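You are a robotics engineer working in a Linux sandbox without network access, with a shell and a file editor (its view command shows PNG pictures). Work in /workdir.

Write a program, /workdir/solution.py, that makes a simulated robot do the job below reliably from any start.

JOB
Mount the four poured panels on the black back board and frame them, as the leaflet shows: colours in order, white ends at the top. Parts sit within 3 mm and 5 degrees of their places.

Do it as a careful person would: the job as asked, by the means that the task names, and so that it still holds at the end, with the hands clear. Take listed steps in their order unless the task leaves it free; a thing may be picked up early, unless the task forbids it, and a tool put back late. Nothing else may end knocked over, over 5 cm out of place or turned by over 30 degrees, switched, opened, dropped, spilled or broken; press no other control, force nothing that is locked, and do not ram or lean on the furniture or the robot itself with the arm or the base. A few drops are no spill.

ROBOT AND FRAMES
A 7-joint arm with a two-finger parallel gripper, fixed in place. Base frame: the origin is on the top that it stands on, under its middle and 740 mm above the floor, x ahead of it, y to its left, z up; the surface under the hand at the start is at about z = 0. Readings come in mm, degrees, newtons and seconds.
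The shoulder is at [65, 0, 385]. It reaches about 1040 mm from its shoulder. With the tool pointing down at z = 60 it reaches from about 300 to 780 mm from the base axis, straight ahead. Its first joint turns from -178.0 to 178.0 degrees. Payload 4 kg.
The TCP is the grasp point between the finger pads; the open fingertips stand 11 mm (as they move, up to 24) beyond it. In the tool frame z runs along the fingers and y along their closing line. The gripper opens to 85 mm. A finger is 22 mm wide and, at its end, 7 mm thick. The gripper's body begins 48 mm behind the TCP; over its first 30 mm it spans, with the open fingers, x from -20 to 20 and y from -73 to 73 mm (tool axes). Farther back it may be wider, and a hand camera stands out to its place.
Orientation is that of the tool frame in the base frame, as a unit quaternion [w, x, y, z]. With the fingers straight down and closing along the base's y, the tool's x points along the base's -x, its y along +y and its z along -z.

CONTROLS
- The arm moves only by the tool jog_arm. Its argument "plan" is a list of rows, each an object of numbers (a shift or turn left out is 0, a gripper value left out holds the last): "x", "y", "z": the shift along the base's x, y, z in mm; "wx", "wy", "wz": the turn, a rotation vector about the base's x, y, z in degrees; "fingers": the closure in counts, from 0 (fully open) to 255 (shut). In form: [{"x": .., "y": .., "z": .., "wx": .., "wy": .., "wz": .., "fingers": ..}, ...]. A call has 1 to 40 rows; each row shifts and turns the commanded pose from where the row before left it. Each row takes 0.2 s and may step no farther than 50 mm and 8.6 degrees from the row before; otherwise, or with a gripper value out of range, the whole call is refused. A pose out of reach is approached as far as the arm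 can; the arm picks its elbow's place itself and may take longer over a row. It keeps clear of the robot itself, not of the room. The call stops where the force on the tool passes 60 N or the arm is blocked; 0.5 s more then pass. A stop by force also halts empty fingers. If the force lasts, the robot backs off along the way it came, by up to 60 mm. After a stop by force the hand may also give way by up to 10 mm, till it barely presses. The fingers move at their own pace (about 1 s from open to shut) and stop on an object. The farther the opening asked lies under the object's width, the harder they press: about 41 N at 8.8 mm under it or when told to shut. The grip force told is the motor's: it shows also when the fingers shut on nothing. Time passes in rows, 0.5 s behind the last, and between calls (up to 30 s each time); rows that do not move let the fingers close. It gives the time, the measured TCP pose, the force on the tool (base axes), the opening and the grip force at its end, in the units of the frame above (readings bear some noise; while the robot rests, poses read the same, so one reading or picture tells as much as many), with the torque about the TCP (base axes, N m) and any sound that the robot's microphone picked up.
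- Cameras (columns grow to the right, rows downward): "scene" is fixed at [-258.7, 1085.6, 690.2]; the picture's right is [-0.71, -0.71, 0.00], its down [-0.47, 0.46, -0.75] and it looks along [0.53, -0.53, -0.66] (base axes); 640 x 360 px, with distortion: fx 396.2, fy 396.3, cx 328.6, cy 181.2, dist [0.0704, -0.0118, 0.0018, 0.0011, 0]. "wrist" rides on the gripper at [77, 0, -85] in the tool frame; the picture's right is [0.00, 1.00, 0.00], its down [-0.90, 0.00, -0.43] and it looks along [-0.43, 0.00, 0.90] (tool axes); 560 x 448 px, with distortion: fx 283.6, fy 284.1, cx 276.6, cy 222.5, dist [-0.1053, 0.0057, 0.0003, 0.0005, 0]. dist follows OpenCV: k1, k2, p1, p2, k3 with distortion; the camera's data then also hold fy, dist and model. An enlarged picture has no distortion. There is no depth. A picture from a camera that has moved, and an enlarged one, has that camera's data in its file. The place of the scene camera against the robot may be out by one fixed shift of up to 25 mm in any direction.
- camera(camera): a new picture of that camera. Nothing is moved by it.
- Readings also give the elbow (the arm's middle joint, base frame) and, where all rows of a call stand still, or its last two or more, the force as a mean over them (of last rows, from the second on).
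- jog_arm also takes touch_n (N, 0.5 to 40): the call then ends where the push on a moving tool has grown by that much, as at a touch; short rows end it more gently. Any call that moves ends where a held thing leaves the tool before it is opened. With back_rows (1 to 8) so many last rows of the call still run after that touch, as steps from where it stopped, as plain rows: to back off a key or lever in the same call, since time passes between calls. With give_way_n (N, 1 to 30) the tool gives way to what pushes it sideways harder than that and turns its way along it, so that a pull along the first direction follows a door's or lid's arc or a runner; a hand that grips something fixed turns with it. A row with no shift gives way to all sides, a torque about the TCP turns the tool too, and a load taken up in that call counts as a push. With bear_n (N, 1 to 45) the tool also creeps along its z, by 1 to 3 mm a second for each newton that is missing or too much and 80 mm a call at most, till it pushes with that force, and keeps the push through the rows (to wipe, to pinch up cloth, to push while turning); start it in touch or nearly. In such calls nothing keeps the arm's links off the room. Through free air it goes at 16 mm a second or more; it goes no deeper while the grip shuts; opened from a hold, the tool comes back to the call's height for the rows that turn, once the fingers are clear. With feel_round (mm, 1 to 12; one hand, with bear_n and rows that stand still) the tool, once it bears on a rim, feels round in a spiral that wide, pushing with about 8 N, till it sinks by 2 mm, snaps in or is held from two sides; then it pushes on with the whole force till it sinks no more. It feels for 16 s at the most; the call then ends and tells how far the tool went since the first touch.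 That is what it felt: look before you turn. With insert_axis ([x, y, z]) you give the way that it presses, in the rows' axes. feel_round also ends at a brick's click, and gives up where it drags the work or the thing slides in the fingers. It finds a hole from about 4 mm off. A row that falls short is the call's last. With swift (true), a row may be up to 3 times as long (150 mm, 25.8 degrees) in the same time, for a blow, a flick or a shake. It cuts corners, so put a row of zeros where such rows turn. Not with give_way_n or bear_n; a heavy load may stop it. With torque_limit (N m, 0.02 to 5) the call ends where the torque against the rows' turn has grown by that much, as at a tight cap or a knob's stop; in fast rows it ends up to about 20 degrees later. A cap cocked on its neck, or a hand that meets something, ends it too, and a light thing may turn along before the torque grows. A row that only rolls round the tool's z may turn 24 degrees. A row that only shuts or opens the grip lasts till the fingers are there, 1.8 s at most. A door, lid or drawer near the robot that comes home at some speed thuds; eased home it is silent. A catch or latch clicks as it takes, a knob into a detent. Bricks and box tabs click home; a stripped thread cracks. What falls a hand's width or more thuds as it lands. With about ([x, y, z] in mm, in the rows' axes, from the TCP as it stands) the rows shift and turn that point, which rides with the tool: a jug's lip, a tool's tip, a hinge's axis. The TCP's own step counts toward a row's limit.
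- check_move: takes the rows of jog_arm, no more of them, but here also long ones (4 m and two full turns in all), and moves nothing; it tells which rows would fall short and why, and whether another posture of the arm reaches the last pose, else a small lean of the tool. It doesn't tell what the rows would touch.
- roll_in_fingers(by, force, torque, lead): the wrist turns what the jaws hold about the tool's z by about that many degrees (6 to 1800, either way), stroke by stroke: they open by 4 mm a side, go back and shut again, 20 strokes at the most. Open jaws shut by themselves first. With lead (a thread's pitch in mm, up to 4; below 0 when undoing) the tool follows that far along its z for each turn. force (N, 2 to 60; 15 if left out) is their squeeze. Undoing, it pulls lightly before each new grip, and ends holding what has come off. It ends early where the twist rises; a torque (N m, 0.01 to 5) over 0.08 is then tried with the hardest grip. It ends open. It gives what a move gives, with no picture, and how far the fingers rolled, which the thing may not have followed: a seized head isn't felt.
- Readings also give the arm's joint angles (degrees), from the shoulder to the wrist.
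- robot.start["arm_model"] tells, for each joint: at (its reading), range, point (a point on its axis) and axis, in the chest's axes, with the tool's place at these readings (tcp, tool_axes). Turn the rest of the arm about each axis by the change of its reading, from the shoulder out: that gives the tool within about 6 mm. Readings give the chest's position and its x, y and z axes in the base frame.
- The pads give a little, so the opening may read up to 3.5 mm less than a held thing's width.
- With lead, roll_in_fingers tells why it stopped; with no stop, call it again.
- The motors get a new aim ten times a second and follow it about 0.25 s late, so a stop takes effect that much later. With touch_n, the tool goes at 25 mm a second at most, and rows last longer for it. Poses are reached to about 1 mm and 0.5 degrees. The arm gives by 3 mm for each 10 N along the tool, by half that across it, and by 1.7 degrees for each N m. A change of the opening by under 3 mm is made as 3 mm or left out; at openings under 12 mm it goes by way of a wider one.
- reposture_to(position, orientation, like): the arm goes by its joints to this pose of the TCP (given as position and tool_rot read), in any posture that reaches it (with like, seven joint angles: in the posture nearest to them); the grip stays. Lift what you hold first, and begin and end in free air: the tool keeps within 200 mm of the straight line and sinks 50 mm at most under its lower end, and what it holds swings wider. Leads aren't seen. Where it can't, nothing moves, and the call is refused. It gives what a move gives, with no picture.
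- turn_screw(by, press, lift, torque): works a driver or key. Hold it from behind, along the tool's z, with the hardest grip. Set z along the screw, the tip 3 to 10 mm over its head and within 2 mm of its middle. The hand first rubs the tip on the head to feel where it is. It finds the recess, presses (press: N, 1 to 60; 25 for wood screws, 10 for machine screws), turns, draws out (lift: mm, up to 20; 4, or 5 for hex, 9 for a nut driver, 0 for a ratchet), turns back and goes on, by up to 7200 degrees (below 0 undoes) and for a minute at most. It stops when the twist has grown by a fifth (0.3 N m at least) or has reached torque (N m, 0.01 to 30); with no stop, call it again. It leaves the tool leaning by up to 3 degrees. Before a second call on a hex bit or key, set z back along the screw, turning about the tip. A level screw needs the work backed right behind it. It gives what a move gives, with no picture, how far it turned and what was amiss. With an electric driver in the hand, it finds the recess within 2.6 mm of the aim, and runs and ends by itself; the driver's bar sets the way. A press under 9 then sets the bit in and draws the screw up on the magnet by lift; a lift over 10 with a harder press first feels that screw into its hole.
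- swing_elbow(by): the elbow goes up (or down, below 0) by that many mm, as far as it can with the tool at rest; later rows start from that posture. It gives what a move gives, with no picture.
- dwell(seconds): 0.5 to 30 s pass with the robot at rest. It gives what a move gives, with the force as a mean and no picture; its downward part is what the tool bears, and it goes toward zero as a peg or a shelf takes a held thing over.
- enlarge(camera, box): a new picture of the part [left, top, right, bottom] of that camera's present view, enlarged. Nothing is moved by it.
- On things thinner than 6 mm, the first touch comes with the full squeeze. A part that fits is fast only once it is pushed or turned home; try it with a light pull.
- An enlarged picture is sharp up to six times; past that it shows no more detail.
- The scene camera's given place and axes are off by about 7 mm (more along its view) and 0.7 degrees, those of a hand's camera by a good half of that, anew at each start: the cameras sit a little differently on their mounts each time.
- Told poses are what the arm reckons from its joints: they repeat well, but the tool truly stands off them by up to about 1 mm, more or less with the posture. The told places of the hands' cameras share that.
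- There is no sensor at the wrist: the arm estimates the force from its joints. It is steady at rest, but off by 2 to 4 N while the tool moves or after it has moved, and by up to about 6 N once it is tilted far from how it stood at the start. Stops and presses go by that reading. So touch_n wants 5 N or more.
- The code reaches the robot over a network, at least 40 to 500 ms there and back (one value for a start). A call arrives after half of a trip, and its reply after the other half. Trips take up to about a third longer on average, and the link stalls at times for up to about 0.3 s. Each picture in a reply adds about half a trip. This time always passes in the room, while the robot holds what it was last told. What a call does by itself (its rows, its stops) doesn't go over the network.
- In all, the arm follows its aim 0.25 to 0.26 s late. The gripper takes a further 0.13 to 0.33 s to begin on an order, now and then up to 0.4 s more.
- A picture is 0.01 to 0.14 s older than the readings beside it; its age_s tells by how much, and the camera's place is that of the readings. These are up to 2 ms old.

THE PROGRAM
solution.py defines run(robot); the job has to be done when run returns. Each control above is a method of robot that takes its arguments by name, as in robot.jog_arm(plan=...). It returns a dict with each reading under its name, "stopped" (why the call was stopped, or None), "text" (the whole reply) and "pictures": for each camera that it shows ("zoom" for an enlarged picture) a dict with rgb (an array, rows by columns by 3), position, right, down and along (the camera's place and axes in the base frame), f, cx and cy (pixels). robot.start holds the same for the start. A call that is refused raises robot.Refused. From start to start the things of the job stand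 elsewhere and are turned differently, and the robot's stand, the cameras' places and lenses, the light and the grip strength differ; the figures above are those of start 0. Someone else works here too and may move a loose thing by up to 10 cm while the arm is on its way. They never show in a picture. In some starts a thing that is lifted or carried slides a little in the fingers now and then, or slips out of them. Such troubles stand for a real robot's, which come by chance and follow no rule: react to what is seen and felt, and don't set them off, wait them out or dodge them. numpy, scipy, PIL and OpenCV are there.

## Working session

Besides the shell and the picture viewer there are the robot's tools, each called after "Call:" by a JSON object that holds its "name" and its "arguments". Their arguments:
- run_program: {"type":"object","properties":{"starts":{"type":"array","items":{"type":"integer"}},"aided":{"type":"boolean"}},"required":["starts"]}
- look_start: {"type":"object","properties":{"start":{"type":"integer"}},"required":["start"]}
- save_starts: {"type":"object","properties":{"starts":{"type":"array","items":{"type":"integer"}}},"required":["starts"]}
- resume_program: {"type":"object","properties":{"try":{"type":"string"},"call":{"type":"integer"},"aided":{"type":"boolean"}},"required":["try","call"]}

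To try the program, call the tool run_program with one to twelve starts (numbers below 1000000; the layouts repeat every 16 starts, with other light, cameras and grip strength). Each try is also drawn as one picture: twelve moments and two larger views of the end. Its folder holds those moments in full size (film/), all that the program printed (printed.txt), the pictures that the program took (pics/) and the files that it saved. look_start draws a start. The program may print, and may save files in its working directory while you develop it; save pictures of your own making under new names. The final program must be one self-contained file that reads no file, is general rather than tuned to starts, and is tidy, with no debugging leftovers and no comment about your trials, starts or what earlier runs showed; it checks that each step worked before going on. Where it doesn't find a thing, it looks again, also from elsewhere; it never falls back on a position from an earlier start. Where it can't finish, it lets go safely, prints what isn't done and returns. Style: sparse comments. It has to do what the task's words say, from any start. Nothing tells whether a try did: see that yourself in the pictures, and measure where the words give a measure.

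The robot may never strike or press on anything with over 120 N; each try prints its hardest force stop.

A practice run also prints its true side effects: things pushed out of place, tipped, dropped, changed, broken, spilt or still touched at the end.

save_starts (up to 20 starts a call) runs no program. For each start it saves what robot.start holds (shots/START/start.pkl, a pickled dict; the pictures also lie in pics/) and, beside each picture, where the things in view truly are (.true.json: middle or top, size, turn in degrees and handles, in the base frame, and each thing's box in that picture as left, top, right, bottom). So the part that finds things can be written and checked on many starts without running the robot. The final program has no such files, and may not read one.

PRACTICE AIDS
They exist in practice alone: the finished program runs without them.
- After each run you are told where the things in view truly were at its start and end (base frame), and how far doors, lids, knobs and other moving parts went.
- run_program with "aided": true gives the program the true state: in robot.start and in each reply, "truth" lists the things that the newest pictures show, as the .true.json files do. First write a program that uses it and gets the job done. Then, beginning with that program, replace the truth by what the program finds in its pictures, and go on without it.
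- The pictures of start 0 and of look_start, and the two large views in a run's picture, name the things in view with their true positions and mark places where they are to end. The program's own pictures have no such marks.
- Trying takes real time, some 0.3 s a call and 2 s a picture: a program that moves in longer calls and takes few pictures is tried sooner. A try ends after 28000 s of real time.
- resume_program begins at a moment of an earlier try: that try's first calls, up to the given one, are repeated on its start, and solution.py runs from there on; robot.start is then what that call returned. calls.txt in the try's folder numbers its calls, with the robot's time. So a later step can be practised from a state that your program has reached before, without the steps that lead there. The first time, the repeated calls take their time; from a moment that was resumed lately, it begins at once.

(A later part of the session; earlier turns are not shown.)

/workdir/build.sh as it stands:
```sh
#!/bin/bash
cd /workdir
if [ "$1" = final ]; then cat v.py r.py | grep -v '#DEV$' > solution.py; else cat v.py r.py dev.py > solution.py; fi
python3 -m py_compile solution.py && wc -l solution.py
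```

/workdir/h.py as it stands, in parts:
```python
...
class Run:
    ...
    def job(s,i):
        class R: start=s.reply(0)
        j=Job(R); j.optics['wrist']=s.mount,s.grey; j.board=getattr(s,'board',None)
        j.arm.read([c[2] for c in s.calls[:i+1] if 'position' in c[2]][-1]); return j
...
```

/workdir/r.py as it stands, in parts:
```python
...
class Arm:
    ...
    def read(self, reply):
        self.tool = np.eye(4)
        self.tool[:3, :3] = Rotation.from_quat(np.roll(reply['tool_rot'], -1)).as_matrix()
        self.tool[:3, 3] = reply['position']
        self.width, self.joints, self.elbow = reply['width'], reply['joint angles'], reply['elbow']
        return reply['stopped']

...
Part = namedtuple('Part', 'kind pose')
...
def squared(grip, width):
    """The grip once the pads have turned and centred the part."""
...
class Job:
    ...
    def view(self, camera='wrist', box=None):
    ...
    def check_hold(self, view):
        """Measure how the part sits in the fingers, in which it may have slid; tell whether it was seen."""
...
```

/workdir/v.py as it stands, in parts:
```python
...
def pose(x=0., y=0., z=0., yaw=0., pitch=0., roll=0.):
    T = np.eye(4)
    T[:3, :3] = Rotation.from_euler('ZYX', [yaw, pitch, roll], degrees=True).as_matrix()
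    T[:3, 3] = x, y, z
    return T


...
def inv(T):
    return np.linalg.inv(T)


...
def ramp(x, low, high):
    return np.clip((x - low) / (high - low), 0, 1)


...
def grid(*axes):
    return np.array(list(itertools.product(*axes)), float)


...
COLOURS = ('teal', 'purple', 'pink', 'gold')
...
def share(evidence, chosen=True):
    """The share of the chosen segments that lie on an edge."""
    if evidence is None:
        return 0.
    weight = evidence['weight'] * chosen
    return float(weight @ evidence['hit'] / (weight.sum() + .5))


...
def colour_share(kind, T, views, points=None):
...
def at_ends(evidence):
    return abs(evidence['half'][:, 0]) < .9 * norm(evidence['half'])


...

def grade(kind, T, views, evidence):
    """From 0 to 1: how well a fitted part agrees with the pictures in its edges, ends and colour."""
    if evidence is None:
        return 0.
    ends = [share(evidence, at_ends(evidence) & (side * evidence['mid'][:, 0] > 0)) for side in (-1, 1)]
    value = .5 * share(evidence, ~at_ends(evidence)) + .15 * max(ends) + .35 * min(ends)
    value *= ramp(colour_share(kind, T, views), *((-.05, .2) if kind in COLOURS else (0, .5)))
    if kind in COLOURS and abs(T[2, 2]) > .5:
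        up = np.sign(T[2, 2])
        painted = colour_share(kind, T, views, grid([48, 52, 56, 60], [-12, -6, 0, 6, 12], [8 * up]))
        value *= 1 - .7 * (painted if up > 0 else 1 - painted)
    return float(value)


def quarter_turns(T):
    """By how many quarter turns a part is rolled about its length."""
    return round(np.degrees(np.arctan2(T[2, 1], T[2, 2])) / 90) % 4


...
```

```bash
cd /workdir && sed -n 520,1020p r.py
```

```text
        for distance in (340, 400) if kind == 'long' else (280, 340):
            centre = part.pose[:3, 3]
            view = self.look_at(centre, distance)
            self.take_stock(view, centre)
            seen = self.nearest(kind, centre)
            if seen is not None and norm(seen.pose[:3, 3] - centre) < 120:
                part = seen
                self.forget(seen)
            if view.sees(corners(*part)).all():
                break
        views = [self.view(box=view.box(corners(*part), 24))]
        value, T = identify(kind, part.pose, views, self.bodies())
        log('find', kind, 'grade %.2f' % value, T[:3, 3], 'yaw %.1f slope %.1f' % (heading(T), slope(T)))  #DEV
        fallen = slope(T) > 1 or BOARD.distance(self.board, apply(T, SOLIDS[kind].skin)).min() < 0
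        if fallen and BOARD.distance(self.board, T[:3, 3]) < 50:
            view.blockers.append((SOLIDS[kind], T))
            with suppress(Trouble):
                self.fit_board(view)
        if value > .3 and (value < .6 or fallen):  # one view does not tell how a fallen part lies
            roll = (heading(T) - self.arm.bearing(T[:3, 3]) + 90) % 180 - 90
            for aside in (-150, 150):
                views.append(self.view(box=self.look_at(T[:3, 3], 270, roll, aside).box(corners(kind, T), 35)))
            value, T = identify(kind, T, views, self.bodies())
            log('refind', kind, 'grade %.2f' % value, T[:3, 3], 'yaw %.1f slope %.1f' % (heading(T), slope(T)))  #DEV
        within = [BOARD.distance(self.board, T[:3, 3]) < 0] + [overlap(Part(kind, T), part) for part in self.on_board()]
        if value < .5 or any(within):
            return None
        if kind == 'long' and any(identify('short', T @ pose(x), views, thorough=False)[0] > value + .1
                                  for x in (-40, 40)):
            return None
        if kind not in COLOURS or quarter_turns(T) % 2:
            T = holes_down(kind, T, views)
        return Part(kind, T), views

    def find(self, kind):
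        """A loose part of this kind and close views of it; the one that was handled last comes first."""
        for place in itertools.chain([None], self.hiding_places()):
            if place is not None:
                self.survey(place, kind)
            for _ in range(1 if place is None else 2):
                part = self.nearest(kind, self.arm.shoulder if self.last_seen is None else self.last_seen)
                if part is not None:
                    self.forget(part)
                    found = self.examine(part)
                    if found:
                        self.last_seen = found[0].pose[:3, 3]
                        return found
        raise Trouble('the part was not found')

    # ------------------------------------------------------------ picking up

    def grasps(self, part, purpose):
        """Holds on a part, as (cost, hold, opening), that suit this purpose."""
        kind, T = part
        half, (width, height) = size(kind)[0] / 2, section(kind, T)
        pitches, rolls, skews = [0, -5, 5, -10, 10, -15, 15], [0], [0]
        if purpose == 'mount':  # a rail's end has to stay in view
            offsets, gaps = {'long': [35, 47, 59], 'short': [0, 12, 24]}.get(kind, [0, -12, 12, -24, 24]), [3, 5.5]
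        elif purpose == 'turn over':
            offsets = {'long': [45, 71, 97], 'short': [45, 71]}.get(kind, [0, -25, 25])
            gaps, pitches = [height - 9.6], [0, -20, 20]
        else:
            offsets, gaps = np.array([0, -1, 1, -2, 2, -3, 3]) * (half - 20) / 3, np.linspace(2.5, height - 6.5, 5)
            pitches = range(-10, 51, 10)
            rolls = [0, -4, 4, -8, 8, -12, 12] if kind in COLOURS else [0, -5, 5, -10, 10, -15, 15, -20, 20]
            skews = [0, -10, 10, -20, 20, -30, 30] if kind in COLOURS else [0]
        lying = pose(roll=-90 * quarter_turns(T))
        for flip, pitch, roll, skew in grid([0, 180], pitches, rolls, skews):
            hand = pose(yaw=skew, roll=180 + roll) @ pose(pitch=pitch)
            opening = min(85, width + 15 + .9 * abs(skew) + .3 * abs(roll))
            # The gap is that between the part's underside and the higher fingertip.
            depth = height / 2 + width / 2 * abs(hand[2, 1]) - 11 * abs(hand[2, 0])
            hand = lying @ pose(z=-depth, yaw=flip) @ hand @ pose(z=-finger_reach(width))
            cost = abs(pitch) * (.5 if purpose == 'bring nearer' else 1) + abs(roll) + 1.5 * abs(skew)
            for along, gap in grid(offsets, gaps):
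                hold = shifted(hand, lying[:3, :3] @ [-along if flip else along, 0, gap])
                self.why = flip, along, pitch, roll, skew, gap  #DEV
                yield cost + .35 * abs(along - offsets[0]) + 50 * (gap - gaps[0]) / height, hold, opening

    def plan_grasp(self, part, slot):
        """A grasp from which the part can be mounted or righted, else one to bring it nearer, else None."""
        kind, T = part
        if kind in COLOURS and quarter_turns(T) == 2:
            raise Trouble('a panel lies face down')
        for purpose, least_slack in (('turn over' if quarter_turns(T) else 'mount', 0), ('bring nearer', -10)):
            options = []
            for cost, hold, opening in self.grasps(part, purpose):
                tool = T @ hold
                slack = self.arm.slack(tool)
                if slack < least_slack:
                    continue
                wound = abs(self.arm.roll(tool))
                if purpose == 'mount':
                    placed = self.board @ slot.pose @ hold
                    wound = max(wound, abs(self.arm.roll(placed)))
                    mitre_edge_on = kind not in COLOURS and abs(abs(apply(hold, CAMERA)[0]) - size(kind)[0] / 2) < 13
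                    cost += 3 * max(0, 5 - self.margin(placed)) + 15 * mitre_edge_on
                elif purpose == 'turn over':
                    try:
                        cost += self.tipping_spot(Part(kind, inv(hold)), T)[0]
                    except Trouble:
                        continue
                cost += 2 * max(0, 3 - slack) + .05 * wound + max(0, wound - 135)
                cost += 30 * sum(norm(difference(tool, failed)) < 10 for failed in self.failed_grasps)
                options.append((cost, hold, opening))
                whys[id(hold)] = self.why  #DEV
            for cost, hold, widest in sorted(options, key=first):
                for opening in (widest, widest - 7):
                    tool = T @ hold
                    stroke = (apply(tool, hand_skin(round(width))) for width in (opening, section(kind, T)[0]))
                    if self.margin(tool) > -12 and all(self.clearance(skin) > 1.4 for skin in stroke):
                        log('grasp', purpose, whys[id(hold)], 'opening', opening, 'cost %.0f slack %.0f roll %.0f margin %.0f' % (cost, self.arm.slack(tool), self.arm.roll(tool), self.margin(tool)))  #DEV
                        return Grasp(hold, opening, purpose, cost)
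        return None

    def plan_push(self, part, limit):
        """Start and stroke for the shut fingers to push an end of a hemmed-in part free; None if it costs too much."""
        kind, T = part
        half, (width, height) = size(kind)[0] / 2, section(kind, T)
        options = []
        for end, distance in grid([0, 180], [40, 60, 85]):
            lying = T @ pose(roll=-90 * quarter_turns(T)) @ pose(yaw=end)
            way = level(lying)[:3, 0]
            moved = shifted(lying, distance * way)
            axis = apply(moved, grid(np.linspace(-half, half, 12), [-width / 4, width / 4], [0]))
            if self.astray(moved[:3, 3]) > 40 or not all(map(self.is_open_table, axis)):
                continue
            grasp = moved @ pose(half - 20, 0, finger_reach(width) - height / 2 + 6, roll=180)
            room = min(3, self.clearance(apply(grasp, hand_skin(round(width + 12)))), self.clearance(axis))
            for flip, lean, aside, gap in grid([0, 180], [0, 15, 30], [0, -.3, .3], [3, height / 2, height - 5]):
                tip = apply(lying, [-half - 17, aside * width, gap - height / 2])
                start = tool_pose(tip, heading(lying) + flip, -lean * pose(yaw=self.arm.bearing(tip))[:2, 1])
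                start = start @ pose(z=-finger_reach(0))
                cost = 58 + .2 * distance - 10 * room + lean + 20 * abs(aside) + gap + .05 * abs(self.arm.roll(start))
                cost += 30 * sum(norm(start[:3, 3] - failed[:3, 3]) < 25 for failed in self.failed_grasps)
                if cost < limit:
                    options.append((cost, start, (distance + 6) * way))
        for cost, start, stroke in sorted(options, key=first):
            poses = [shifted(start, s * stroke) for s in np.linspace(0, 1, 8)]
            if all(self.margin(U) > -10 and self.clearance(apply(U, hand_skin(0))) > 1.4 for U in poses):
                log('push plan cost %.0f' % cost, start[:3, 3], stroke, 'roll %.0f' % self.arm.roll(start), 'slope %.0f' % slope(start))  #DEV
                return start, stroke
        return None

    def push(self, start, stroke):
        self.failed_grasps.append(start)
        self.travel(shifted(start, (0, 0, 70)))
        self.arm.open_to(0)
        self.arm.glide(shifted(start, (0, 0, 30)))
        if not self.arm.glide(start, 5., touch_n=8):
            self.arm.glide(shifted(start, stroke), 5., touch_n=12)
            self.arm.glide(shifted(self.arm.tool, -4 * stroke / norm(stroke)))

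    def pick(self, part, earlier, grasp):
        """Take up a part that was found in earlier views, checking on the way down that it has not been moved."""
        def look_again(T):
            views = [self.view()] + earlier * (not lies_flat(T))
            T, evidence = fit(solid_model(SOLIDS[kind], self.bodies()), T, views, leeway_of(T, lies_flat(T)), FINE)
            log('hover', untwist(inv(part.pose) @ T), 'share %.2f' % end_to_end(evidence))  #DEV
            if end_to_end(evidence) < enough:
                raise Trouble('the part has been moved')
            return T

        kind, T = part
        enough = .52 if grasp.purpose == 'mount' and lies_flat(T) else .38
        enough *= .8 ** sum(norm(failed[:3, 3] - (T @ grasp.hold)[:3, 3]) < 30 for failed in self.failed_grasps[:-1])
        closing = (T @ grasp.hold)[:3, 1]
        up = np.array([0, 0, 1.]) - closing[2] * closing
        self.travel(shifted(T @ grasp.hold, 85 * up))
        self.arm.open_to(grasp.opening)
        T = look_again(T)
        self.arm.glide(shifted(T @ grasp.hold, 25 * up))
        T = look_again(T)
        goal = T @ grasp.hold
        self.arm.glide(goal, 5., touch_n=8)
        short = max(0, self.arm.tool[2, 3] - goal[2, 3])
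        if short > 5:
            raise Trouble('the fingers met something')
        if norm(difference(self.arm.tool, goal)) > 2:
            self.arm.glide(shifted(goal, (0, 0, 2 * short)), 3.)
        log('at grasp', untwist(inv(goal) @ self.arm.tool))  #DEV
        T = look_again(T)
        self.arm.open_to(0)
        width = section(kind, T)[0]
        if not width - 4 < self.arm.width < (grasp.opening - 3 if grasp.purpose == 'bring nearer' else width + 2.5):
            self.arm.open_to(grasp.opening)
            raise Trouble('the fingers did not close on the part')
        self.held, self.sighted = Part(kind, squared(inv(self.arm.tool) @ T, width)), None
        self.arm.lift(max(15, self.carrying_height() - bottom(kind, T)), 10.)
        self.check_hold(self.view())

    def check_hold(self, view):
        """Measure how the part sits in the fingers, in which it may have slid; tell whether it was seen."""
        def attempt(guess, leeway, spreads=FINE):
            T, evidence = fit(solid_model(SOLIDS[kind]), guess, [view], rolled(leeway, pad_axis(grip) - 1), spreads)
            return end_to_end(evidence), T

        kind, grip = self.held
        before = self.in_hand().pose if self.sighted is None else view.pose @ self.sighted
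        best = attempt(before, (2, 1.5, .4, .1, .1, 1))
        sunk, T = attempt(shifted(before, (0, 0, -6)), (.5, 1, 1, .1, .3, 1))
        how = 'steady %.2f sunk %.2f' % (best[0], sunk)  #DEV
        if self.sighted is not None:
            kept = attempt(before, [.02] * 6, [.3])[0]
            how += ' kept %.2f' % kept  #DEV
            best = max(best, (kept + .08, before), key=first)
            sunk += .13 * (kept < sunk - .2)
        best = max(best, (sunk - .1, T), key=first)
        pads = self.arm.tool @ pose(z=finger_reach(self.arm.width) - 6)
        for x, z, pitch in grid([0, -8, 8, -16, 16, -26, 26, -38, 38], [0, 5], [0, -5, 5, -12, 12]):
            if best[0] < .66:
                guess = pads @ pose(z=z, pitch=pitch) @ inv(pads) @ before @ pose(x)
                value, T = attempt(guess, (6, 1.5, 3, .1, 4, 1.5))
                best = max(best, (value - .14, T), key=first)
        log('hold %.2f' % best[0], how, 'SLID' * int(abs(untwist(inv(before) @ best[1])).max() > 1.7), untwist(inv(before) @ best[1]))  #DEV
        if best[0] > .5:
            self.held, self.sighted = Part(kind, inv(self.arm.tool) @ best[1]), inv(view.pose) @ best[1]
        view.blockers.append((SOLIDS[kind], self.in_hand().pose))
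        return best[0] > .5

    # ------------------------------------------------------------ putting down

    def free_spot(self, load, options, hand_is_free):
        """The cheapest of these (cost, pose) places that has room for a held part and for the hand."""
        def total(option):
            tool = option[1] @ inv(load.pose)
            bend = self.arm.bend(tool)
            strain = max(0, 25 - bend, bend - 95) + max(0, self.arm.splay(tool) - 60) / 2
            return option[0] + strain + max(0, abs(self.arm.roll(tool)) - 115)

        others = self.bodies() + [(BOARD, self.board)]
        for (spacing, margin), (cost, T) in itertools.product(((22, 0), (12, -10)), sorted(options, key=total)):
            tool, skin = T @ inv(load.pose), apply(T, SOLIDS[load.kind].skin)
            if (self.arm.bend(tool) > 10 and self.margin(tool, load) > margin
                    and all(solid.distance(U, skin).min() > spacing for solid, U in others) and hand_is_free(tool)):
                log('spot cost %.0f' % total((cost, T)), T[:3, 3], heading(T), 'bend %.0f roll %.0f' % (self.arm.bend(tool), self.arm.roll(tool)), 'wrist', self.arm.wrist(tool) + self.arm.shoulder)  #DEV
                return total((cost, T)) - 3 * margin, T
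        raise Trouble('there is no free spot for the part')

    def carry_over(self, T):
        height = max(self.carrying_height() + 3, bottom(*self.in_hand())) - bottom(self.held.kind, T)
        self.travel(self.arm.drawn_in(shifted(T, (0, 0, height)) @ inv(self.held.pose), FAR + 5))

    def set_down(self):
        """Lay the held part on a free spot of a tray where the upright hand reaches it."""
        def hand_is_free(tool):
            return self.clearance(apply(tool, hand_skin(round(self.arm.width + 14)))) > 0

        kind, now = self.in_hand()
        lying = pose(z=TRAY_TOP + section(kind, now)[1] / 2, roll=90 * quarter_turns(now))
        slack = 150 if quarter_turns(now) else 25  # to turn it over, the hand may have to lean at either end
        options = []
        for tray in self.trays:
            for x, y, yaw in grid(range(-140, 141, 20), range(-100, 101, 20), range(0, 360, 15)):
                on_tray = pose(x, y, 0, yaw) @ lying
                overhang = (abs(corners(kind, on_tray)[:, :2]) - [150, 110]).max()
                if overhang < (0 if kind in COLOURS else 25):
                    T = tray @ on_tray
                    cost = .05 * norm(T[:3, 3] - now[:3, 3]) + .1 * abs(wrap(heading(T) - heading(now)))
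                    cost += .3 * max(0, overhang) + max(0, slack - self.arm.slack(tool_pose(T[:3, 3] + [0, 0, 16], 0)))
                    options.append((cost, T))
        self.carry_over(self.free_spot(self.held, options, hand_is_free)[1])
        self.check_hold(self.view())
        self.lower()

    def tipping_spot(self, load, now):
        """Where to set a part down rolled, so that it falls on its next face. On a rail, the fingers clear the tray."""
        def hand_is_free(tool):
            skin = apply(tool, hand_skin(round(width + 4)))
            swept = np.vstack([skin + back * way_out(tool) for back in (0, 20, 40)])
            swept[:, 2] = swept[:, 2].clip(min=5)  # it skims the table in any case
            return abs(self.arm.roll(tool)) < 135 and self.room(tool) > 10 and self.clearance(swept) > 3

        kind, turns, gripped = load.kind, quarter_turns(now), inv(load.pose)[0, 3]
        width, height = section(kind, now)
        angle = 34 + .48 * np.degrees(np.arctan2(width, height))
        leaning = pose(yaw=0 if gripped > 0 else 180, roll=90 * turns + (-angle if turns == 1 else angle))
        leaning = pose(-abs(gripped), 0, TRAY_TOP - bottom(kind, leaning)) @ leaning
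        bearings = [self.arm.bearing(T[:3, 3]) for T in self.trays + [self.board]]
        options = []
        for tray, side in itertools.product(self.trays, range(0, 360, 90)):
            depth, breadth = (120, 160) if side % 180 else (160, 120)
            beyonds = [-45, -80, -115] if kind in COLOURS else [12, 20]
            for beyond, along, skew in grid(beyonds, range(-breadth, breadth + 1, 20), range(-72, 73, 12)):
                on_tray = pose(yaw=side) @ pose(depth + beyond, along, 0, skew) @ leaning
                T = tray @ on_tray
                inside = abs(corners(kind, on_tray) if kind in COLOURS else on_tray[:3, 3])[..., :2] < [144, 104]
                # The arm stays between the trays: nothing is known of the room beyond them.
                bearing = self.arm.bearing(self.arm.wrist(T @ inv(load.pose)) + self.arm.shoulder)
                if inside.all() and min(bearings) < bearing < max(bearings):
                    options.append((.03 * norm(T[:3, 3] - now[:3, 3]) + .2 * abs(skew), T))
        return self.free_spot(load, options, hand_is_free)

    def turn_over(self):
        now = self.in_hand().pose
        _, T = self.tipping_spot(self.held, now)
        self.carry_over(level(T) @ pose(roll=90 * quarter_turns(now)))
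        self.carry_over(T)
        self.check_hold(self.view())
        self.arm.lift(TRAY_TOP + 6 - bottom(*self.in_hand()), 10.)
        self.arm.glide(shifted(self.arm.tool, (0, 0, TRAY_TOP - 1 - bottom(*self.in_hand()))), 1.5, touch_n=6)
        self.let_go(self.arm.width + 4, 40 * way_out(self.arm.tool))  # the upper fingertip draws it over

    def lower(self):
        """Lower the held part until it rests on something, and let go."""
        kind, T = self.in_hand()
        free = self.clearance(apply(T, SOLIDS[kind].skin))
        if free > 8:
            self.arm.glide(shifted(self.arm.tool, (0, 0, 6 - free)), 5., touch_n=8)
        self.arm.glide(shifted(self.arm.tool, (0, 0, -bottom(*self.in_hand()) - 3)), 2., touch_n=6)
        self.let_go(self.arm.width + 14)

    def let_go(self, opening, retreat=None):
        part, self.held = self.in_hand(), None
        self.loose.append(part)
        self.last_seen = part.pose[:3, 3]
        self.arm.open_to(opening)
        if retreat is not None:
            self.arm.glide(shifted(self.arm.tool, retreat), 4.)
        self.rise(110)

    def free_hand(self):
        """Put down whatever the hand still holds, and get clear."""
        for put_down in (self.set_down, self.lower):
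            if self.held:
                with suppress(Trouble):
                    self.arm.open_to(0)
                    if self.arm.width > 8:
                        hanging = 0 if self.check_hold(self.view()) else 80  # a part that is not seen may dangle
                        self.arm.lift(max(0, self.carrying_height() + hanging - bottom(*self.in_hand())), 10.)
                        put_down()
        if self.held:
            self.let_go(self.arm.width + 14)
        self.rise(110)
        if self.arm.width < 80:
            self.arm.open_to(85)

    # ------------------------------------------------------------ mounting

    def sight(self):
        """Measure the held part and the board in one picture."""
        view = self.view()
        if not self.check_hold(view):
            raise Trouble('the part has shifted in the fingers')
        return self.fit_board(view)

    def line_up(self, slot, dx, dy):
        """Bring the holes just over their pegs."""
        for _ in range(5):
            goal = self.sight() @ slot.pose @ pose(dx, dy, HOVER)
            miss = holes(slot.kind, goal) - holes(*self.in_hand())
            log('miss', miss.ravel())  #DEV
            if norm(miss[:, :2]).max() < .5 and abs(miss[:, 2]).max() < 1.3:
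                return
            self.arm.glide(goal @ inv(self.held.pose), 8.)

    def height_over(self, slot):
        return (inv(self.board @ slot.pose) @ self.in_hand().pose)[2, 3]

    def mount_part(self, slot):
        def over(out, up):
            return self.board @ slot.pose @ pose(0, out, up) @ inv(self.held.pose)

        self.travel(over(0 if slot.kind in COLOURS else 22, self.carrying_height() - BOARD_THICK))
        self.sight()
        out = 2 if slot.kind == 'short' else 0  # past the mitres of the long rails
        self.arm.glide(over(out, self.height_over(slot)))
        if self.arm.glide(over(out, HOVER), 5., touch_n=8) and self.height_over(slot) > HOVER + 2:
            self.free_hand()
            self.last_seen = apply(self.board, slot.pose[:3, 3])
            self.survey(self.last_seen, slot.kind)
            raise Trouble('something lies in the way')
        for dx, dy in ((0, 0), (0, 0), (1.2, 0), (-1.2, 0), (0, 1), (0, -1), (2.3, 0), (-2.3, 0)):
            self.line_up(slot, dx, dy)
            for force in (6, 9):
                if self.height_over(slot) > 3:
                    self.arm.glide(shifted(self.arm.tool, (0, 0, -self.height_over(slot) - 4)), 1.5, touch_n=force)
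                    log('push', force, 'height %.1f' % self.height_over(slot))  #DEV
            if self.height_over(slot) < PEG_LENGTH - 1.5:
                break
            self.arm.lift(HOVER + 1 - self.height_over(slot), 4.)
        else:
            raise Trouble('the part does not go onto its pegs')
        self.held = self.last_seen = None
        self.mounted.append(slot)
        self.arm.open_to(self.arm.width + 6)
        self.free_hand()

    def inspect(self, slots):
        """Look at mounted parts from two sides; those that do not sit on their pegs count as loose again."""
        middle = np.mean([slot.pose[:3, 3] for slot in slots], 0)
        views, boards = [], []
        for side in (-1, 1):
            point = apply(self.board, middle * .6 + side * np.array([45, 45, 0]))
            views.append(self.look_at(point, 270 if len(slots) == 1 else 320))
            boards.append(self.fit_board(views[-1]))
        for view, seen in zip(views, boards):
            view.set_mount(inv(view.told) @ self.board @ inv(seen) @ view.pose)
        for slot in slots:
            rest = [part for part in self.mounted if part is not slot]
            place = self.board @ slot.pose
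            model = solid_model(SOLIDS[slot.kind], [(SOLIDS[kind], self.board @ T) for kind, T in rest])
            tilt = np.degrees(PEG_LENGTH / 2 / HOLE_X[slot.kind])
            fits = [fit(model, place @ pose(z=z, pitch=pitch), views, (3, 3, 3, 1, 2, 2), FINE)
                    for z, pitch in ((0, 0), (PEG_LENGTH / 2, tilt), (PEG_LENGTH / 2, -tilt), (PEG_LENGTH, 0))]
            T, evidence = max(fits, key=lambda f: share(f[1]) + .04 * (f is fits[0]))
            log('inspect', slot.kind, untwist(inv(place) @ T), 'error %.1f' % norm(holes(slot.kind, T) - holes(slot.kind, place)).max(), [share(e) for _, e in fits], 'colour %.2f' % colour_share(slot.kind, T, views))  #DEV
            if share(evidence) < .5 or not seated(slot.kind, T, place):
                self.mounted = rest
                self.loose.append(Part(slot.kind, T))

    # ------------------------------------------------------------ the whole

    def is_mounted(self, slot):
        return any(part is slot for part in self.mounted)

    def fetch(self, slot):
        """Take a part of the slot's kind one step on: nearer, upright or onto its pegs."""
        part, views = self.find(slot.kind)
        if seated(slot.kind, part.pose, self.board @ slot.pose):
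            self.mounted.append(slot)
            return
        self.watch_leaflet(self.view('scene'))
        try:
            grasp = self.plan_grasp(part, slot)
            if grasp is None or grasp.purpose == 'bring nearer' and BOARD.distance(self.board, self.last_seen) < 50:
                push = self.plan_push(part, grasp.cost if grasp else np.inf)
                if push:
                    return self.push(*push)
            if grasp is None:
                raise Trouble('no grasp reaches the part')
            self.failed_grasps.append(part.pose @ grasp.hold)
            self.pick(part, views, grasp)
        finally:
            if not self.held:
                self.loose.append(part)
        self.failed_grasps.pop()
        if grasp.purpose == 'mount':
            self.mount_part(slot)
        elif grasp.purpose == 'turn over':
            self.turn_over()
        else:
            self.set_down()

    def keep_trying(self, step, tries):
        """Repeat a step until it tells that it has worked."""
        reason = 'a part does not stay on its pegs'
        for attempt in range(tries):
            try:
                self.free_hand()
                if self.arm.is_twisted():
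                    self.rise(380)
                    self.arm.straighten()
                if self.board_lost:
                    self.find_board_again()
                if attempt % 4 == 3:
                    self.survey_trays()
                if step():
                    return
            except (Trouble, self.robot.Refused) as trouble:
                log('TROUBLE', trouble)  #DEV
                reason = trouble
        raise Trouble(reason)

    def fill(self, slot):
        if not self.is_mounted(slot):
            self.fetch(slot)
        if self.is_mounted(slot):
            self.inspect([slot])
        return self.is_mounted(slot)

    def work(self):
        self.keep_trying(lambda: self.get_bearings() or True, 2)
        self.keep_trying(lambda: self.survey_trays() or True, 2)
        for _ in range(3):
            for slot in SLOTS:
                if not self.is_mounted(slot):
                    log('=====', slot.kind)  #DEV
                    self.keep_trying(lambda: self.fill(slot), 14)
            self.keep_trying(lambda: self.inspect(SLOTS) or True, 3)
            if len(self.mounted) == len(SLOTS):
                return


def run(robot):
    job = Job(robot)
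    try:
        job.work()
    except Trouble as trouble:
        print('Stopped:', trouble)
    with suppress(Trouble, robot.Refused):
        job.free_hand()
        job.rise(200)
    undone = [slot.kind + (' panel' if slot.kind in COLOURS else ' rail') for slot in SLOTS if not job.is_mounted(slot)]
    print('Not mounted: ' + ', '.join(undone) if undone else 'All four panels are mounted and framed.')
whys, hows = {}, {}  #DEV
```

```bash
cd /workdir && cat h.py | head -80; grep -h "SLID" runs/03[5-9]*/log.txt | cut -c1-170 | head -70
```

```text
import re,sys,pickle
exec(open('/workdir/solution.py').read())
_LOG=sys.stdout
class Run:
    def __init__(s,d):
        s.d='runs/'+d; s.calls=pickle.load(open(s.d+'/rec.pkl','rb')); s.log=open(s.d+'/log.txt').read()
        m=re.search(r'^board \[(.*?)\] (\S+) mount \[(.*?)\] grey \((.*?)\)',s.log,re.M)
        if m:
            f=lambda t:np.array([float(x) for x in t.replace(',',' ').split()])
            s.board=pose(*f(m[1]),0,float(m[2])); s.mount=twist(f(m[3])); s.grey=tuple(f(m[4]))
        else: s.mount=np.eye(4); s.grey=(0,0)
    def reply(s,i):
        r=dict(s.calls[i][2])
        if r.get('pictures'): r['pictures']={k:dict(p,rgb=cv2.imdecode(p['rgb'],1)) for k,p in r['pictures'].items()}
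        return r
    def job(s,i):
        class R: start=s.reply(0)
        j=Job(R); j.optics['wrist']=s.mount,s.grey; j.board=getattr(s,'board',None)
        j.arm.read([c[2] for c in s.calls[:i+1] if 'position' in c[2]][-1]); return j
    def view(s,i):
        j=s.job(i); (k,p),=s.reply(i)['pictures'].items()
        return View(p,blockers=[(so,j.arm.tool) for so in hand_solids(round(j.arm.width))]) if k=='scene' else View(p,s.mount,s.grey,[(so,j.arm.tool) for so in hand_solids(round(j.arm.width))])
def draw(view,models,s=2,crop=None,gain=1.):
    im=cv2.resize(np.clip(view.rgb*gain,0,255).astype(np.uint8),None,fx=s,fy=s,interpolation=cv2.INTER_CUBIC)
    for (model,T),c in zip(models,[(0,255,0),(255,0,0),(0,255,255),(255,0,255)]*5):
        if isinstance(model,Solid): model=solid_model(model)
        mid,half,w=model(view,T)
        for m,h in zip(mid,half):
            a,b=((view.project(apply(T,[m-h*.3,m+h*.3]))+.5)*s-.5)*16
            cv2.line(im,tuple(a.astype(int)),tuple(b.astype(int)),c,1,cv2.LINE_AA,4)
    if crop: im=im[int(crop[1]*s):int(crop[3]*s),int(crop[0]*s):int(crop[2]*s)]
    return im
def side(ims,name='t1.png'):
    h=max(len(i) for i in ims); cv2.imwrite(name,np.hstack([np.pad(i,((0,h-len(i)),(0,4),(0,0))) for i in ims])[...,::-1])
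hold 0.37 steady 0.23 sunk 0.26 SLID [29.36 -2.58 -9.38 -0.51 25.12 -5.01]
hold 0.35 steady 0.17 sunk 0.17 SLID [ 0.74 -1.25  3.52 -0.78 10.22 -7.4 ]
hold 0.56 steady 0.55 sunk 0.47 SLID [ 0.73 -0.95  2.5   0.    2.91  0.03]
hold 0.87 steady 0.87 sunk 0.66 SLID [-2.04 -1.04  0.21 -0.   -0.    0.41]
hold 0.76 steady 0.31 sunk 0.23 SLID [ 3.36  0.23 -0.01 -0.    0.25  7.75]
hold 0.68 steady 0.61 sunk 0.44 kept 0.56 SLID [ 0.12  0.09 -3.77 -0.01  4.    0.12]
hold 0.84 steady 0.72 sunk 0.81 kept 0.18 SLID [ 0.07  0.02 -3.4   0.01  0.06 -0.05]
hold 0.77 steady 0.69 sunk 0.87 SLID [ 0.58 -0.74 -4.37  0.   -0.07  0.11]
hold 0.96 steady 0.60 sunk 0.93 kept 0.38 SLID [ 0.23 -0.01 -3.62  0.   -0.48 -0.09]
hold 0.73 steady 0.73 sunk 0.82 SLID [-0.28  0.96 -2.17 -0.    0.05 -0.21]
hold 0.85 steady 0.80 sunk 0.82 kept 0.52 SLID [ 0.6   0.12 -3.31 -0.   -0.49 -0.05]
hold 0.55 steady 0.22 sunk 0.27 SLID [ 27.88  -1.81   2.41   0.68 -17.23  -6.29]
hold 0.74 steady 0.74 sunk 0.72 SLID [ 0.61  1.93 -0.33  0.    0.02  0.36]
hold 0.65 steady 0.53 sunk 0.52 kept 0.47 SLID [-50.56  -1.62   6.6    0.01   2.87   0.91]
```

```bash
cd /workdir && grep "SLID" runs/0[23]*/log.txt | python3 -c "
import sys,re
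for l in sys.stdin:
    m=re.search(r'hold (\S+).*\[(.*)\]',l)
    v=[float(x) for x in m[2].split()]
    if abs(v[0])>5 and float(m[1])>.5: print(l.strip()[5:170])
"; cat tv17.py | head -30
```

```text
023_start66/log.txt:hold 0.62 steady 0.32 sunk 0.53 kept 0.12 SLID [-16.61   0.04 -11.42   0.01  -0.11   0.12]
023_start67/log.txt:hold 0.61 steady 0.28 sunk 0.14 SLID [-30.22  -3.4   -0.46  -0.03   0.39   7.69]
023_start67/log.txt:hold 0.59 steady 0.35 sunk 0.38 kept 0.08 SLID [-11.39  -1.27   1.17   0.03   8.8    1.01]
023_start68/log.txt:hold 0.51 steady 0.37 sunk 0.29 SLID [ 35.77  -2.57   6.5    0.64 -18.77  -6.04]
029_start281/log.txt:hold 0.66 steady 0.26 sunk 0.34 kept 0.22 SLID [ 34.09  -0.01 -10.02   0.02   6.73   0.07]
030_start304/log.txt:hold 0.68 steady 0.58 sunk 0.52 kept 0.18 SLID [ 5.62 -0.26 -7.7  -0.01 -0.47 -0.09]
030_start68/log.txt:hold 0.62 steady 0.40 sunk 0.49 kept 0.35 SLID [11.03 -0.13 -4.49  0.02 -2.73 -0.53]
039_start148/log.txt:hold 0.55 steady 0.22 sunk 0.27 SLID [ 27.88  -1.81   2.41   0.68 -17.23  -6.29]
039_start155/log.txt:hold 0.65 steady 0.53 sunk 0.52 kept 0.47 SLID [-50.56  -1.62   6.6    0.01   2.87   0.91]
from h import *
import glob
allr=[]
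for d in sorted(glob.glob('runs/03[56]_*')):
    r=Run(d[5:]); m=re.findall(r'^leaflet (\S+) .*\[(.*?)\] (\S+)',r.log,re.M)
    b=max(m,key=lambda x:float(x[0])); L=pose(*[float(x) for x in b[1].split()],0,float(b[2]))
    arm=r.job(0).arm; out=[]; s=np.linspace(0,1,10)[:,None]; prev=None
    for i,(n,k,rep) in enumerate(r.calls):
        if n!='jog_arm': continue
        arm.read(rep); w=arm.wrist(arm.tool)+arm.shoulder; e=np.array(rep['elbow'])
        e0=apply(arm.forearm(arm.tool),[-FOREARM,0,0])
        D=lambda e:LEAFLET.distance(L,np.vstack([e+s*(w-e),e+s*.7*(arm.shoulder-e)])).min()
        side=(e-e0)@arm.forearm(arm.tool)[:3,1]
        turn=0 if prev is None else wrap(arm.roll(arm.tool)-prev[0]); ds=0 if prev is None else side-prev[1]
        prev=arm.roll(arm.tool),side
        out.append((D(e),D(e0),norm(e-e0),arm.bend(arm.tool),turn,ds,arm.tool[2,3]))
    o=np.array(out); allr.append(o)
    t=(o[:,2]>45)&(o[:,1]-o[:,2]<70)
    print(d[9:],'min true %.0f model %.0f'%(o[:,0].min(),o[:,1].min()),'episodes',int((t[1:]&~t[:-1]).sum()),'least bend there %.0f'%(o[t,3].min() if t.any() else 0),end=' | ')
o=np.vstack(allr); k=abs(o[:,4])>25
print(); print('mm per deg',np.percentile(abs(o[k,5]/o[k,4]),[50,90,99]).round(2),'loss/dev',np.percentile(((o[:,1]-o[:,0])/o[:,2])[o[:,2]>50],[50,90,99,100]).round(2))
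k=(abs(o[:,4])<12); print('drift w/o turn',np.percentile(abs(o[k,5]),[50,90,99,100]).round())
```

```bash
cd /workdir && grep -n -B12 -A14 "27.88" runs/039_start148/log.txt | cut -c1-190; echo; grep -n -B8 -A6 "50.56" runs/039_start155/log.txt | cut -c1-190
```

```text
183-   #85 camera wrist
184-hover [ 0.8  -0.11  0.29  0.    0.01 -0.11] share 0.93
185-   #86 jog 4  t 129.10 [529.5, 611.7, 61.9] F [-0.1, 0.3, 0.0] w 85.10 0.10 J [68, 77, 17, 42, 14, 48, -72] Ez 478  
186-   #87 camera wrist
187-hover [ 0.76  0.1   0.33  0.    0.04 -0.1 ] share 0.93
188-   #88 jog 6 {'touch_n': 8} t 131.30 [530.3, 611.0, 37.0] F [-1.0, 2.5, 1.0] w 85.10 0.00 J [67, 79, 17, 41, 14, 47, -73] Ez 460  
189-at grasp [ 0.18  0.05  0.03 -0.05  0.22 -0.12]
190-   #89 camera wrist
191-hover [ 0.91 -0.1   0.39  0.01  0.09 -0.03] share 0.91
192-   #90 jog 1  t 133.90 [531.4, 612.5, 43.3] F [-1.7, 2.9, 6.2] w 44.80 23.20 J [67, 79, 17, 41, 13, 47, -73] Ez 462  
193-   #91 jog 5  t 135.60 [530.3, 611.5, 69.2] F [0.5, 0.6, -0.3] w 44.10 21.20 J [67, 76, 17, 42, 13, 49, -72] Ez 481  
194-   #92 camera wrist
195:hold 0.55 steady 0.22 sunk 0.27 SLID [ 27.88  -1.81   2.41   0.68 -17.23  -6.29]
196-spot cost 15 [436.7  572.75  17.  ] 161.01 bend 61 roll -88 wrist [223.58 620.02 253.69]
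197-travel (0.00, 0.00, (0, 1), 0, 0)
198-   #93 jog 5  t 138.50 [446.6, 568.6, 79.4] F [-1.7, 0.4, 1.4] w 25.30 1.30 J [89, 77, 34, 58, 17, 50, -103] Ez 472 stopped in row 5: the held thing left the tool; the commanded pose is 
199-TROUBLE stopped in row 5: the held thing left the tool; the commanded pose is now the measured one
200-   #94 jog 1  t 139.40 [446.6, 568.7, 79.4] F [-2.3, 1.4, 1.4] w 0.00 18.60 J [88, 77, 34, 58, 17, 50, -103] Ez 473  
201-   #95 jog 1  t 140.30 [446.6, 568.7, 79.3] F [-2.3, 1.3, 1.4] w 0.00 18.40 J [88, 77, 34, 58, 17, 50, -103] Ez 473  
202-   #96 jog 1  t 141.60 [446.6, 568.6, 79.3] F [-2.3, 1.4, 1.4] w 14.10 0.00 J [88, 77, 34, 58, 17, 50, -103] Ez 473  
203-   #97 jog 2  t 142.70 [446.3, 569.2, 110.4] F [-2.1, 1.5, -0.4] w 14.10 0.20 J [89, 74, 34, 59, 17, 51, -102] Ez 496  
204-   #98 jog 1  t 144.60 [446.3, 568.1, 110.4] F [-1.1, 0.9, 0.9] w 84.70 0.10 J [89, 74, 34, 59, 17, 51, -102] Ez 497  
205-travel (0.00, 0.00, (0, 1), 0, 0)
206-   #99 jog 16  t 148.60 [420.6, 549.1, 242.2] F [-1.2, 1.7, 1.4] w 84.70 0.00 J [50, 57, -16, 46, 14, 77, -6] Ez 615  
207-   #100 camera wrist
208-stock ((pink, 0.81, [501. 585.  17.]), (pink, 0.43, [535. 575.  17.]), (gold, 0.34, [370. 525.  17.]), (gold, 0.34, [388. 483.  29.]))
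209-   #101 enlarge (232, 22, 418, 153)

195-hover [-1.09 -0.09  1.24  0.01  0.04 -0.19] share 0.75
196-   #93 jog 1  t 145.30 [459.6, 341.0, 39.2] F [0.4, -0.6, 2.7] w 42.00 41.60 J [42, 57, 3, 90, -5, 32, -12] Ez 613  
197-   #94 jog 5  t 146.90 [459.5, 341.2, 69.6] F [0.9, -0.4, -1.5] w 42.00 41.40 J [42, 53, 3, 90, -4, 35, -12] Ez 634  
198-   #95 camera wrist
199-hold 0.71 steady 0.71 sunk 0.70  [ 0.05  1.13  0.31 -0.01 -0.01 -1.38]
200-travel (0.00, 0.00, (0, 1), 0, 0)
201-   #96 jog 5  t 148.80 [422.6, 266.0, 69.8] F [1.2, 0.4, 2.4] w 42.00 41.20 J [40, 48, 6, 106, -11, 25, -21] Ez 663  
202-   #97 camera wrist
203:hold 0.65 steady 0.53 sunk 0.52 kept 0.47 SLID [-50.56  -1.62   6.6    0.01   2.87   0.91]
204-fit_board [-0.35 -0.19  0.57  0.    0.01  0.03] share 0.90
205-   #98 jog 4  t 151.00 [372.6, 262.3, 73.0] F [1.8, 0.0, -0.4] w 42.00 42.10 J [42, 46, 5, 112, -13, 24, -23] Ez 673  
206-   #99 jog 6 {'touch_n': 8} t 152.90 [372.7, 262.2, 49.5] F [1.5, -0.3, 2.4] w 42.00 41.80 J [41, 49, 3, 112, -13, 20, -22] Ez 656  
207-   #100 camera wrist
208-hold 0.86 steady 0.78 sunk 0.78 kept 0.78  [-0.  0.  0.  0. -0. -0.]
209-fit_board [-0.25 -0.09  0.59 -0.02  0.   -0.02] share 0.88
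```

```bash
cd /workdir && cp r.py r_v12.py && cp v.py v_v12.py && python3 - <<'E'
s=open('v.py').read()
old=s[s.index("def grade(kind"):s.index("def quarter_turns")]
new='''def paint_agrees(kind, T, views):
    """Below 1 where a panel's pose has its white end on paint, or its bare back on white."""
    if kind not in COLOURS or abs(T[2, 2]) < .5:
        return 1.
    up = np.sign(T[2, 2])
    painted = colour_share(kind, T, views, grid([48, 52, 56, 60], [-12, -6, 0, 6, 12], [8 * up]))
    return 1 - .7 * (painted if up > 0 else 1 - painted)


def grade(kind, T, views, evidence):
    """From 0 to 1: how well a fitted part agrees with the pictures in its edges, ends and colour."""
    if evidence is None:
        return 0.
    ends = [share(evidence, at_ends(evidence) & (side * evidence['mid'][:, 0] > 0)) for side in (-1, 1)]
    value = .5 * share(evidence, ~at_ends(evidence)) + .15 * max(ends) + .35 * min(ends)
    value *= ramp(colour_share(kind, T, views), *((-.05, .2) if kind in COLOURS else (0, .5)))
    return float(value * paint_agrees(kind, T, views))


'''
s=s.replace(old,new)
s=s.replace('''"""Below 1 where a panel's pose has its white end on paint, or its bare back on white."""''','''"""Below 1 where the paint does not lie as a panel's pose wants it: the poured face has a white end."""''')
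open('v.py','w').write(s)
s=open('r.py').read()
s=s.replace("best = max(best, (value - .14, T), key=first)","best = max(best, (value * paint_agrees(kind, T, [view]) - .14 - .002 * abs(x), T), key=first)")
open('r.py','w').write(s)
E
./build.sh; cat > tv18.py <<'E'
from h import *
r=Run('039_start155')
print([ (i,c[0]) for i,c in enumerate(r.calls[90:99],90)])
j=r.job(92); 
m=re.findall(r'^find purple grade \S+ \[(.*?)\] yaw (\S+)',r.log,re.M)[0]
T=pose(*[float(x) for x in m[0].split()],float(m[1]))@pose(-1.09,-.09,1.24,-.19)
j=r.job(93); j.held=Part('purple',squared(inv(j.arm.tool)@T,41.5)); held=j.held
j=r.job(95); j.held=held; j.check_hold(r.view(95)); held,s=j.held,j.sighted
for i in (97,100,104):
    j=r.job(i); j.held,j.sighted=held,s; j.check_hold(r.view(i)); held,s=j.held,j.sighted
E
python3 tv18.py
```

```text
1748 solution.py
[(90, 'camera'), (91, 'jog_arm'), (92, 'camera'), (93, 'jog_arm'), (94, 'jog_arm'), (95, 'camera'), (96, 'jog_arm'), (97, 'camera'), (98, 'jog_arm')]
hold 0.19 steady 0.00 sunk 0.00 SLID [21.24  0.09 -5.83 -0.01  5.37 -0.52]
hold 0.23 steady 0.00 sunk 0.00 SLID [40.52  0.72 25.02 -0.05 15.12 -0.49]
hold 0.28 steady 0.00 sunk 0.00 SLID [27.07  2.52 32.04  0.13 11.95  1.21]
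hold 0.32 steady 0.00 sunk 0.00 SLID [27.16  1.76 32.31  0.04 11.4   0.34]
```

```bash
cd /workdir && grep -n "purple\|=====" runs/039_start155/log.txt | cut -c1-150 | head; sed -n 180,196p runs/039_start155/log.txt | cut -c1-160
```

```text
62:stock ((teal, 0.89, [362. 640.  17.]), (teal, 0.43, [411. 636.  17.]), (purple, 0.81, [586. 513.  17.]), (purple, 0.40, [589. 563.  17.]), (pink, 0
64:===== teal
68:stock ((teal, 0.87, [362. 640.  17.]), (teal, 0.43, [412. 636.  18.]), (purple, 0.82, [588. 511.  16.]), (purple, 0.40, [589. 561.  16.]), (pink, 0
120:===== purple
124:stock ((purple, 0.90, [586. 513.  17.]), (purple, 0.44, [588. 564.  17.]), (pink, 0.78, [531. 687.  16.]), (pink, 0.43, [495. 687.  15.]))
126:find purple grade 0.87 [586.15 512.72  16.97] yaw -92.4 slope 0.0
157:stock ((purple, 0.30, [470. 374.  17.]), (gold, 0.75, [377. 497.  17.]), (gold, 0.32, [333. 504.  16.]), (long, 0.57, [489.  24.  11.]), (long, 0.
159:find purple grade 0.04 [423.61 247.28  17.15] yaw -177.2 slope 0.0
164:stock ((purple, 0.36, [466. 380.  21.]), (gold, 0.73, [377. 497.  17.]), (gold, 0.30, [333. 504.  17.]), (long, 0.49, [518.  35.  19.]), (long, 0.
173:stock ((purple, 0.44, [469. 368.  18.]), (purple, 0.29, [511. 356.  21.]), (pink, 0.62, [531. 687.  17.]), (pink, 0.39, [496. 685.  17.]), (gold, 
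find purple grade 0.87 [481.5  349.54  19.78] yaw -157.8 slope 0.0
   #85 camera scene
leaflet 0.32 stayed 0.32 best 0.32 [222.49 431.45] 8.00
grasp mount (180.00, -24.00, 0.00, 0.00, 0.00, 3.00) opening 56.50 cost 10 slack 177 roll -18 margin 164
travel (0.00, 0.00, (0, 1), 0, 0)
   #86 jog 4  t 137.90 [459.5, 341.0, 122.2] F [-0.2, -0.2, 1.5] w 84.90 0.10 J [43, 48, 4, 89, -5, 43, -14] Ez 663  
   #87 jog 1  t 139.10 [459.5, 341.1, 122.2] F [-0.2, -0.2, 1.6] w 56.70 0.00 J [43, 48, 4, 89, -5, 43, -14] Ez 663  
   #88 camera wrist
hover [-0.82 -1.05  1.91 -0.    0.05  0.76] share 0.85
   #89 jog 4  t 140.70 [459.4, 341.5, 63.9] F [0.6, -1.4, 2.5] w 56.70 0.00 J [42, 54, 3, 90, -5, 35, -13] Ez 630  
   #90 camera wrist
hover [-0.71 -1.66  1.    0.01  0.03  1.57] share 0.76
   #91 jog 7 {'touch_n': 8} t 142.90 [459.5, 340.9, 38.7] F [0.7, -0.1, 2.8] w 56.70 0.10 J [42, 57, 3, 90, -5, 32, -12] Ez 611  
at grasp [-0.37  0.67 -0.41 -0.02  0.2   0.05]
   #92 camera wrist
hover [-1.09 -0.09  1.24  0.01  0.04 -0.19] share 0.75
   #93 jog 1  t 145.30 [459.6, 341.0, 39.2] F [0.4, -0.6, 2.7] w 42.00 41.60 J [42, 57, 3, 90, -5, 32, -12] Ez 613  
```

```bash
cd /workdir && cat > tv18.py <<'E'
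from h import *
r=Run('039_start155')
T=pose(481.5,349.54,19.78,-157.8)@pose(-1.09,-.09,1.24,-.19)
j=r.job(93); j.held=Part('purple',squared(inv(j.arm.tool)@T,41.5)); held=j.held
j=r.job(95); j.held=held; j.check_hold(r.view(95)); held,s=j.held,j.sighted
for i in (97,100,104):
    j=r.job(i); j.held,j.sighted=held,s; j.check_hold(r.view(i)); held,s=j.held,j.sighted
E
python3 tv18.py
```

```text
hold 0.71 steady 0.71 sunk 0.70  [ 0.05  1.13  0.28 -0.01 -0.01 -1.39]
hold 0.62 steady 0.53 sunk 0.51 kept 0.47 SLID [ 0.97 -0.67  3.45  0.    4.04  1.14]
hold 0.94 steady 0.86 sunk 0.85 kept 0.86  [ 0. -0.  0. -0.  0.  0.]
hold 0.94 steady 0.87 sunk 0.85 kept 0.86  [ 0. -0.  0.  0.  0.  0.]
```

```bash
cd /workdir && ./build.sh
```

```text
1748 solution.py
```

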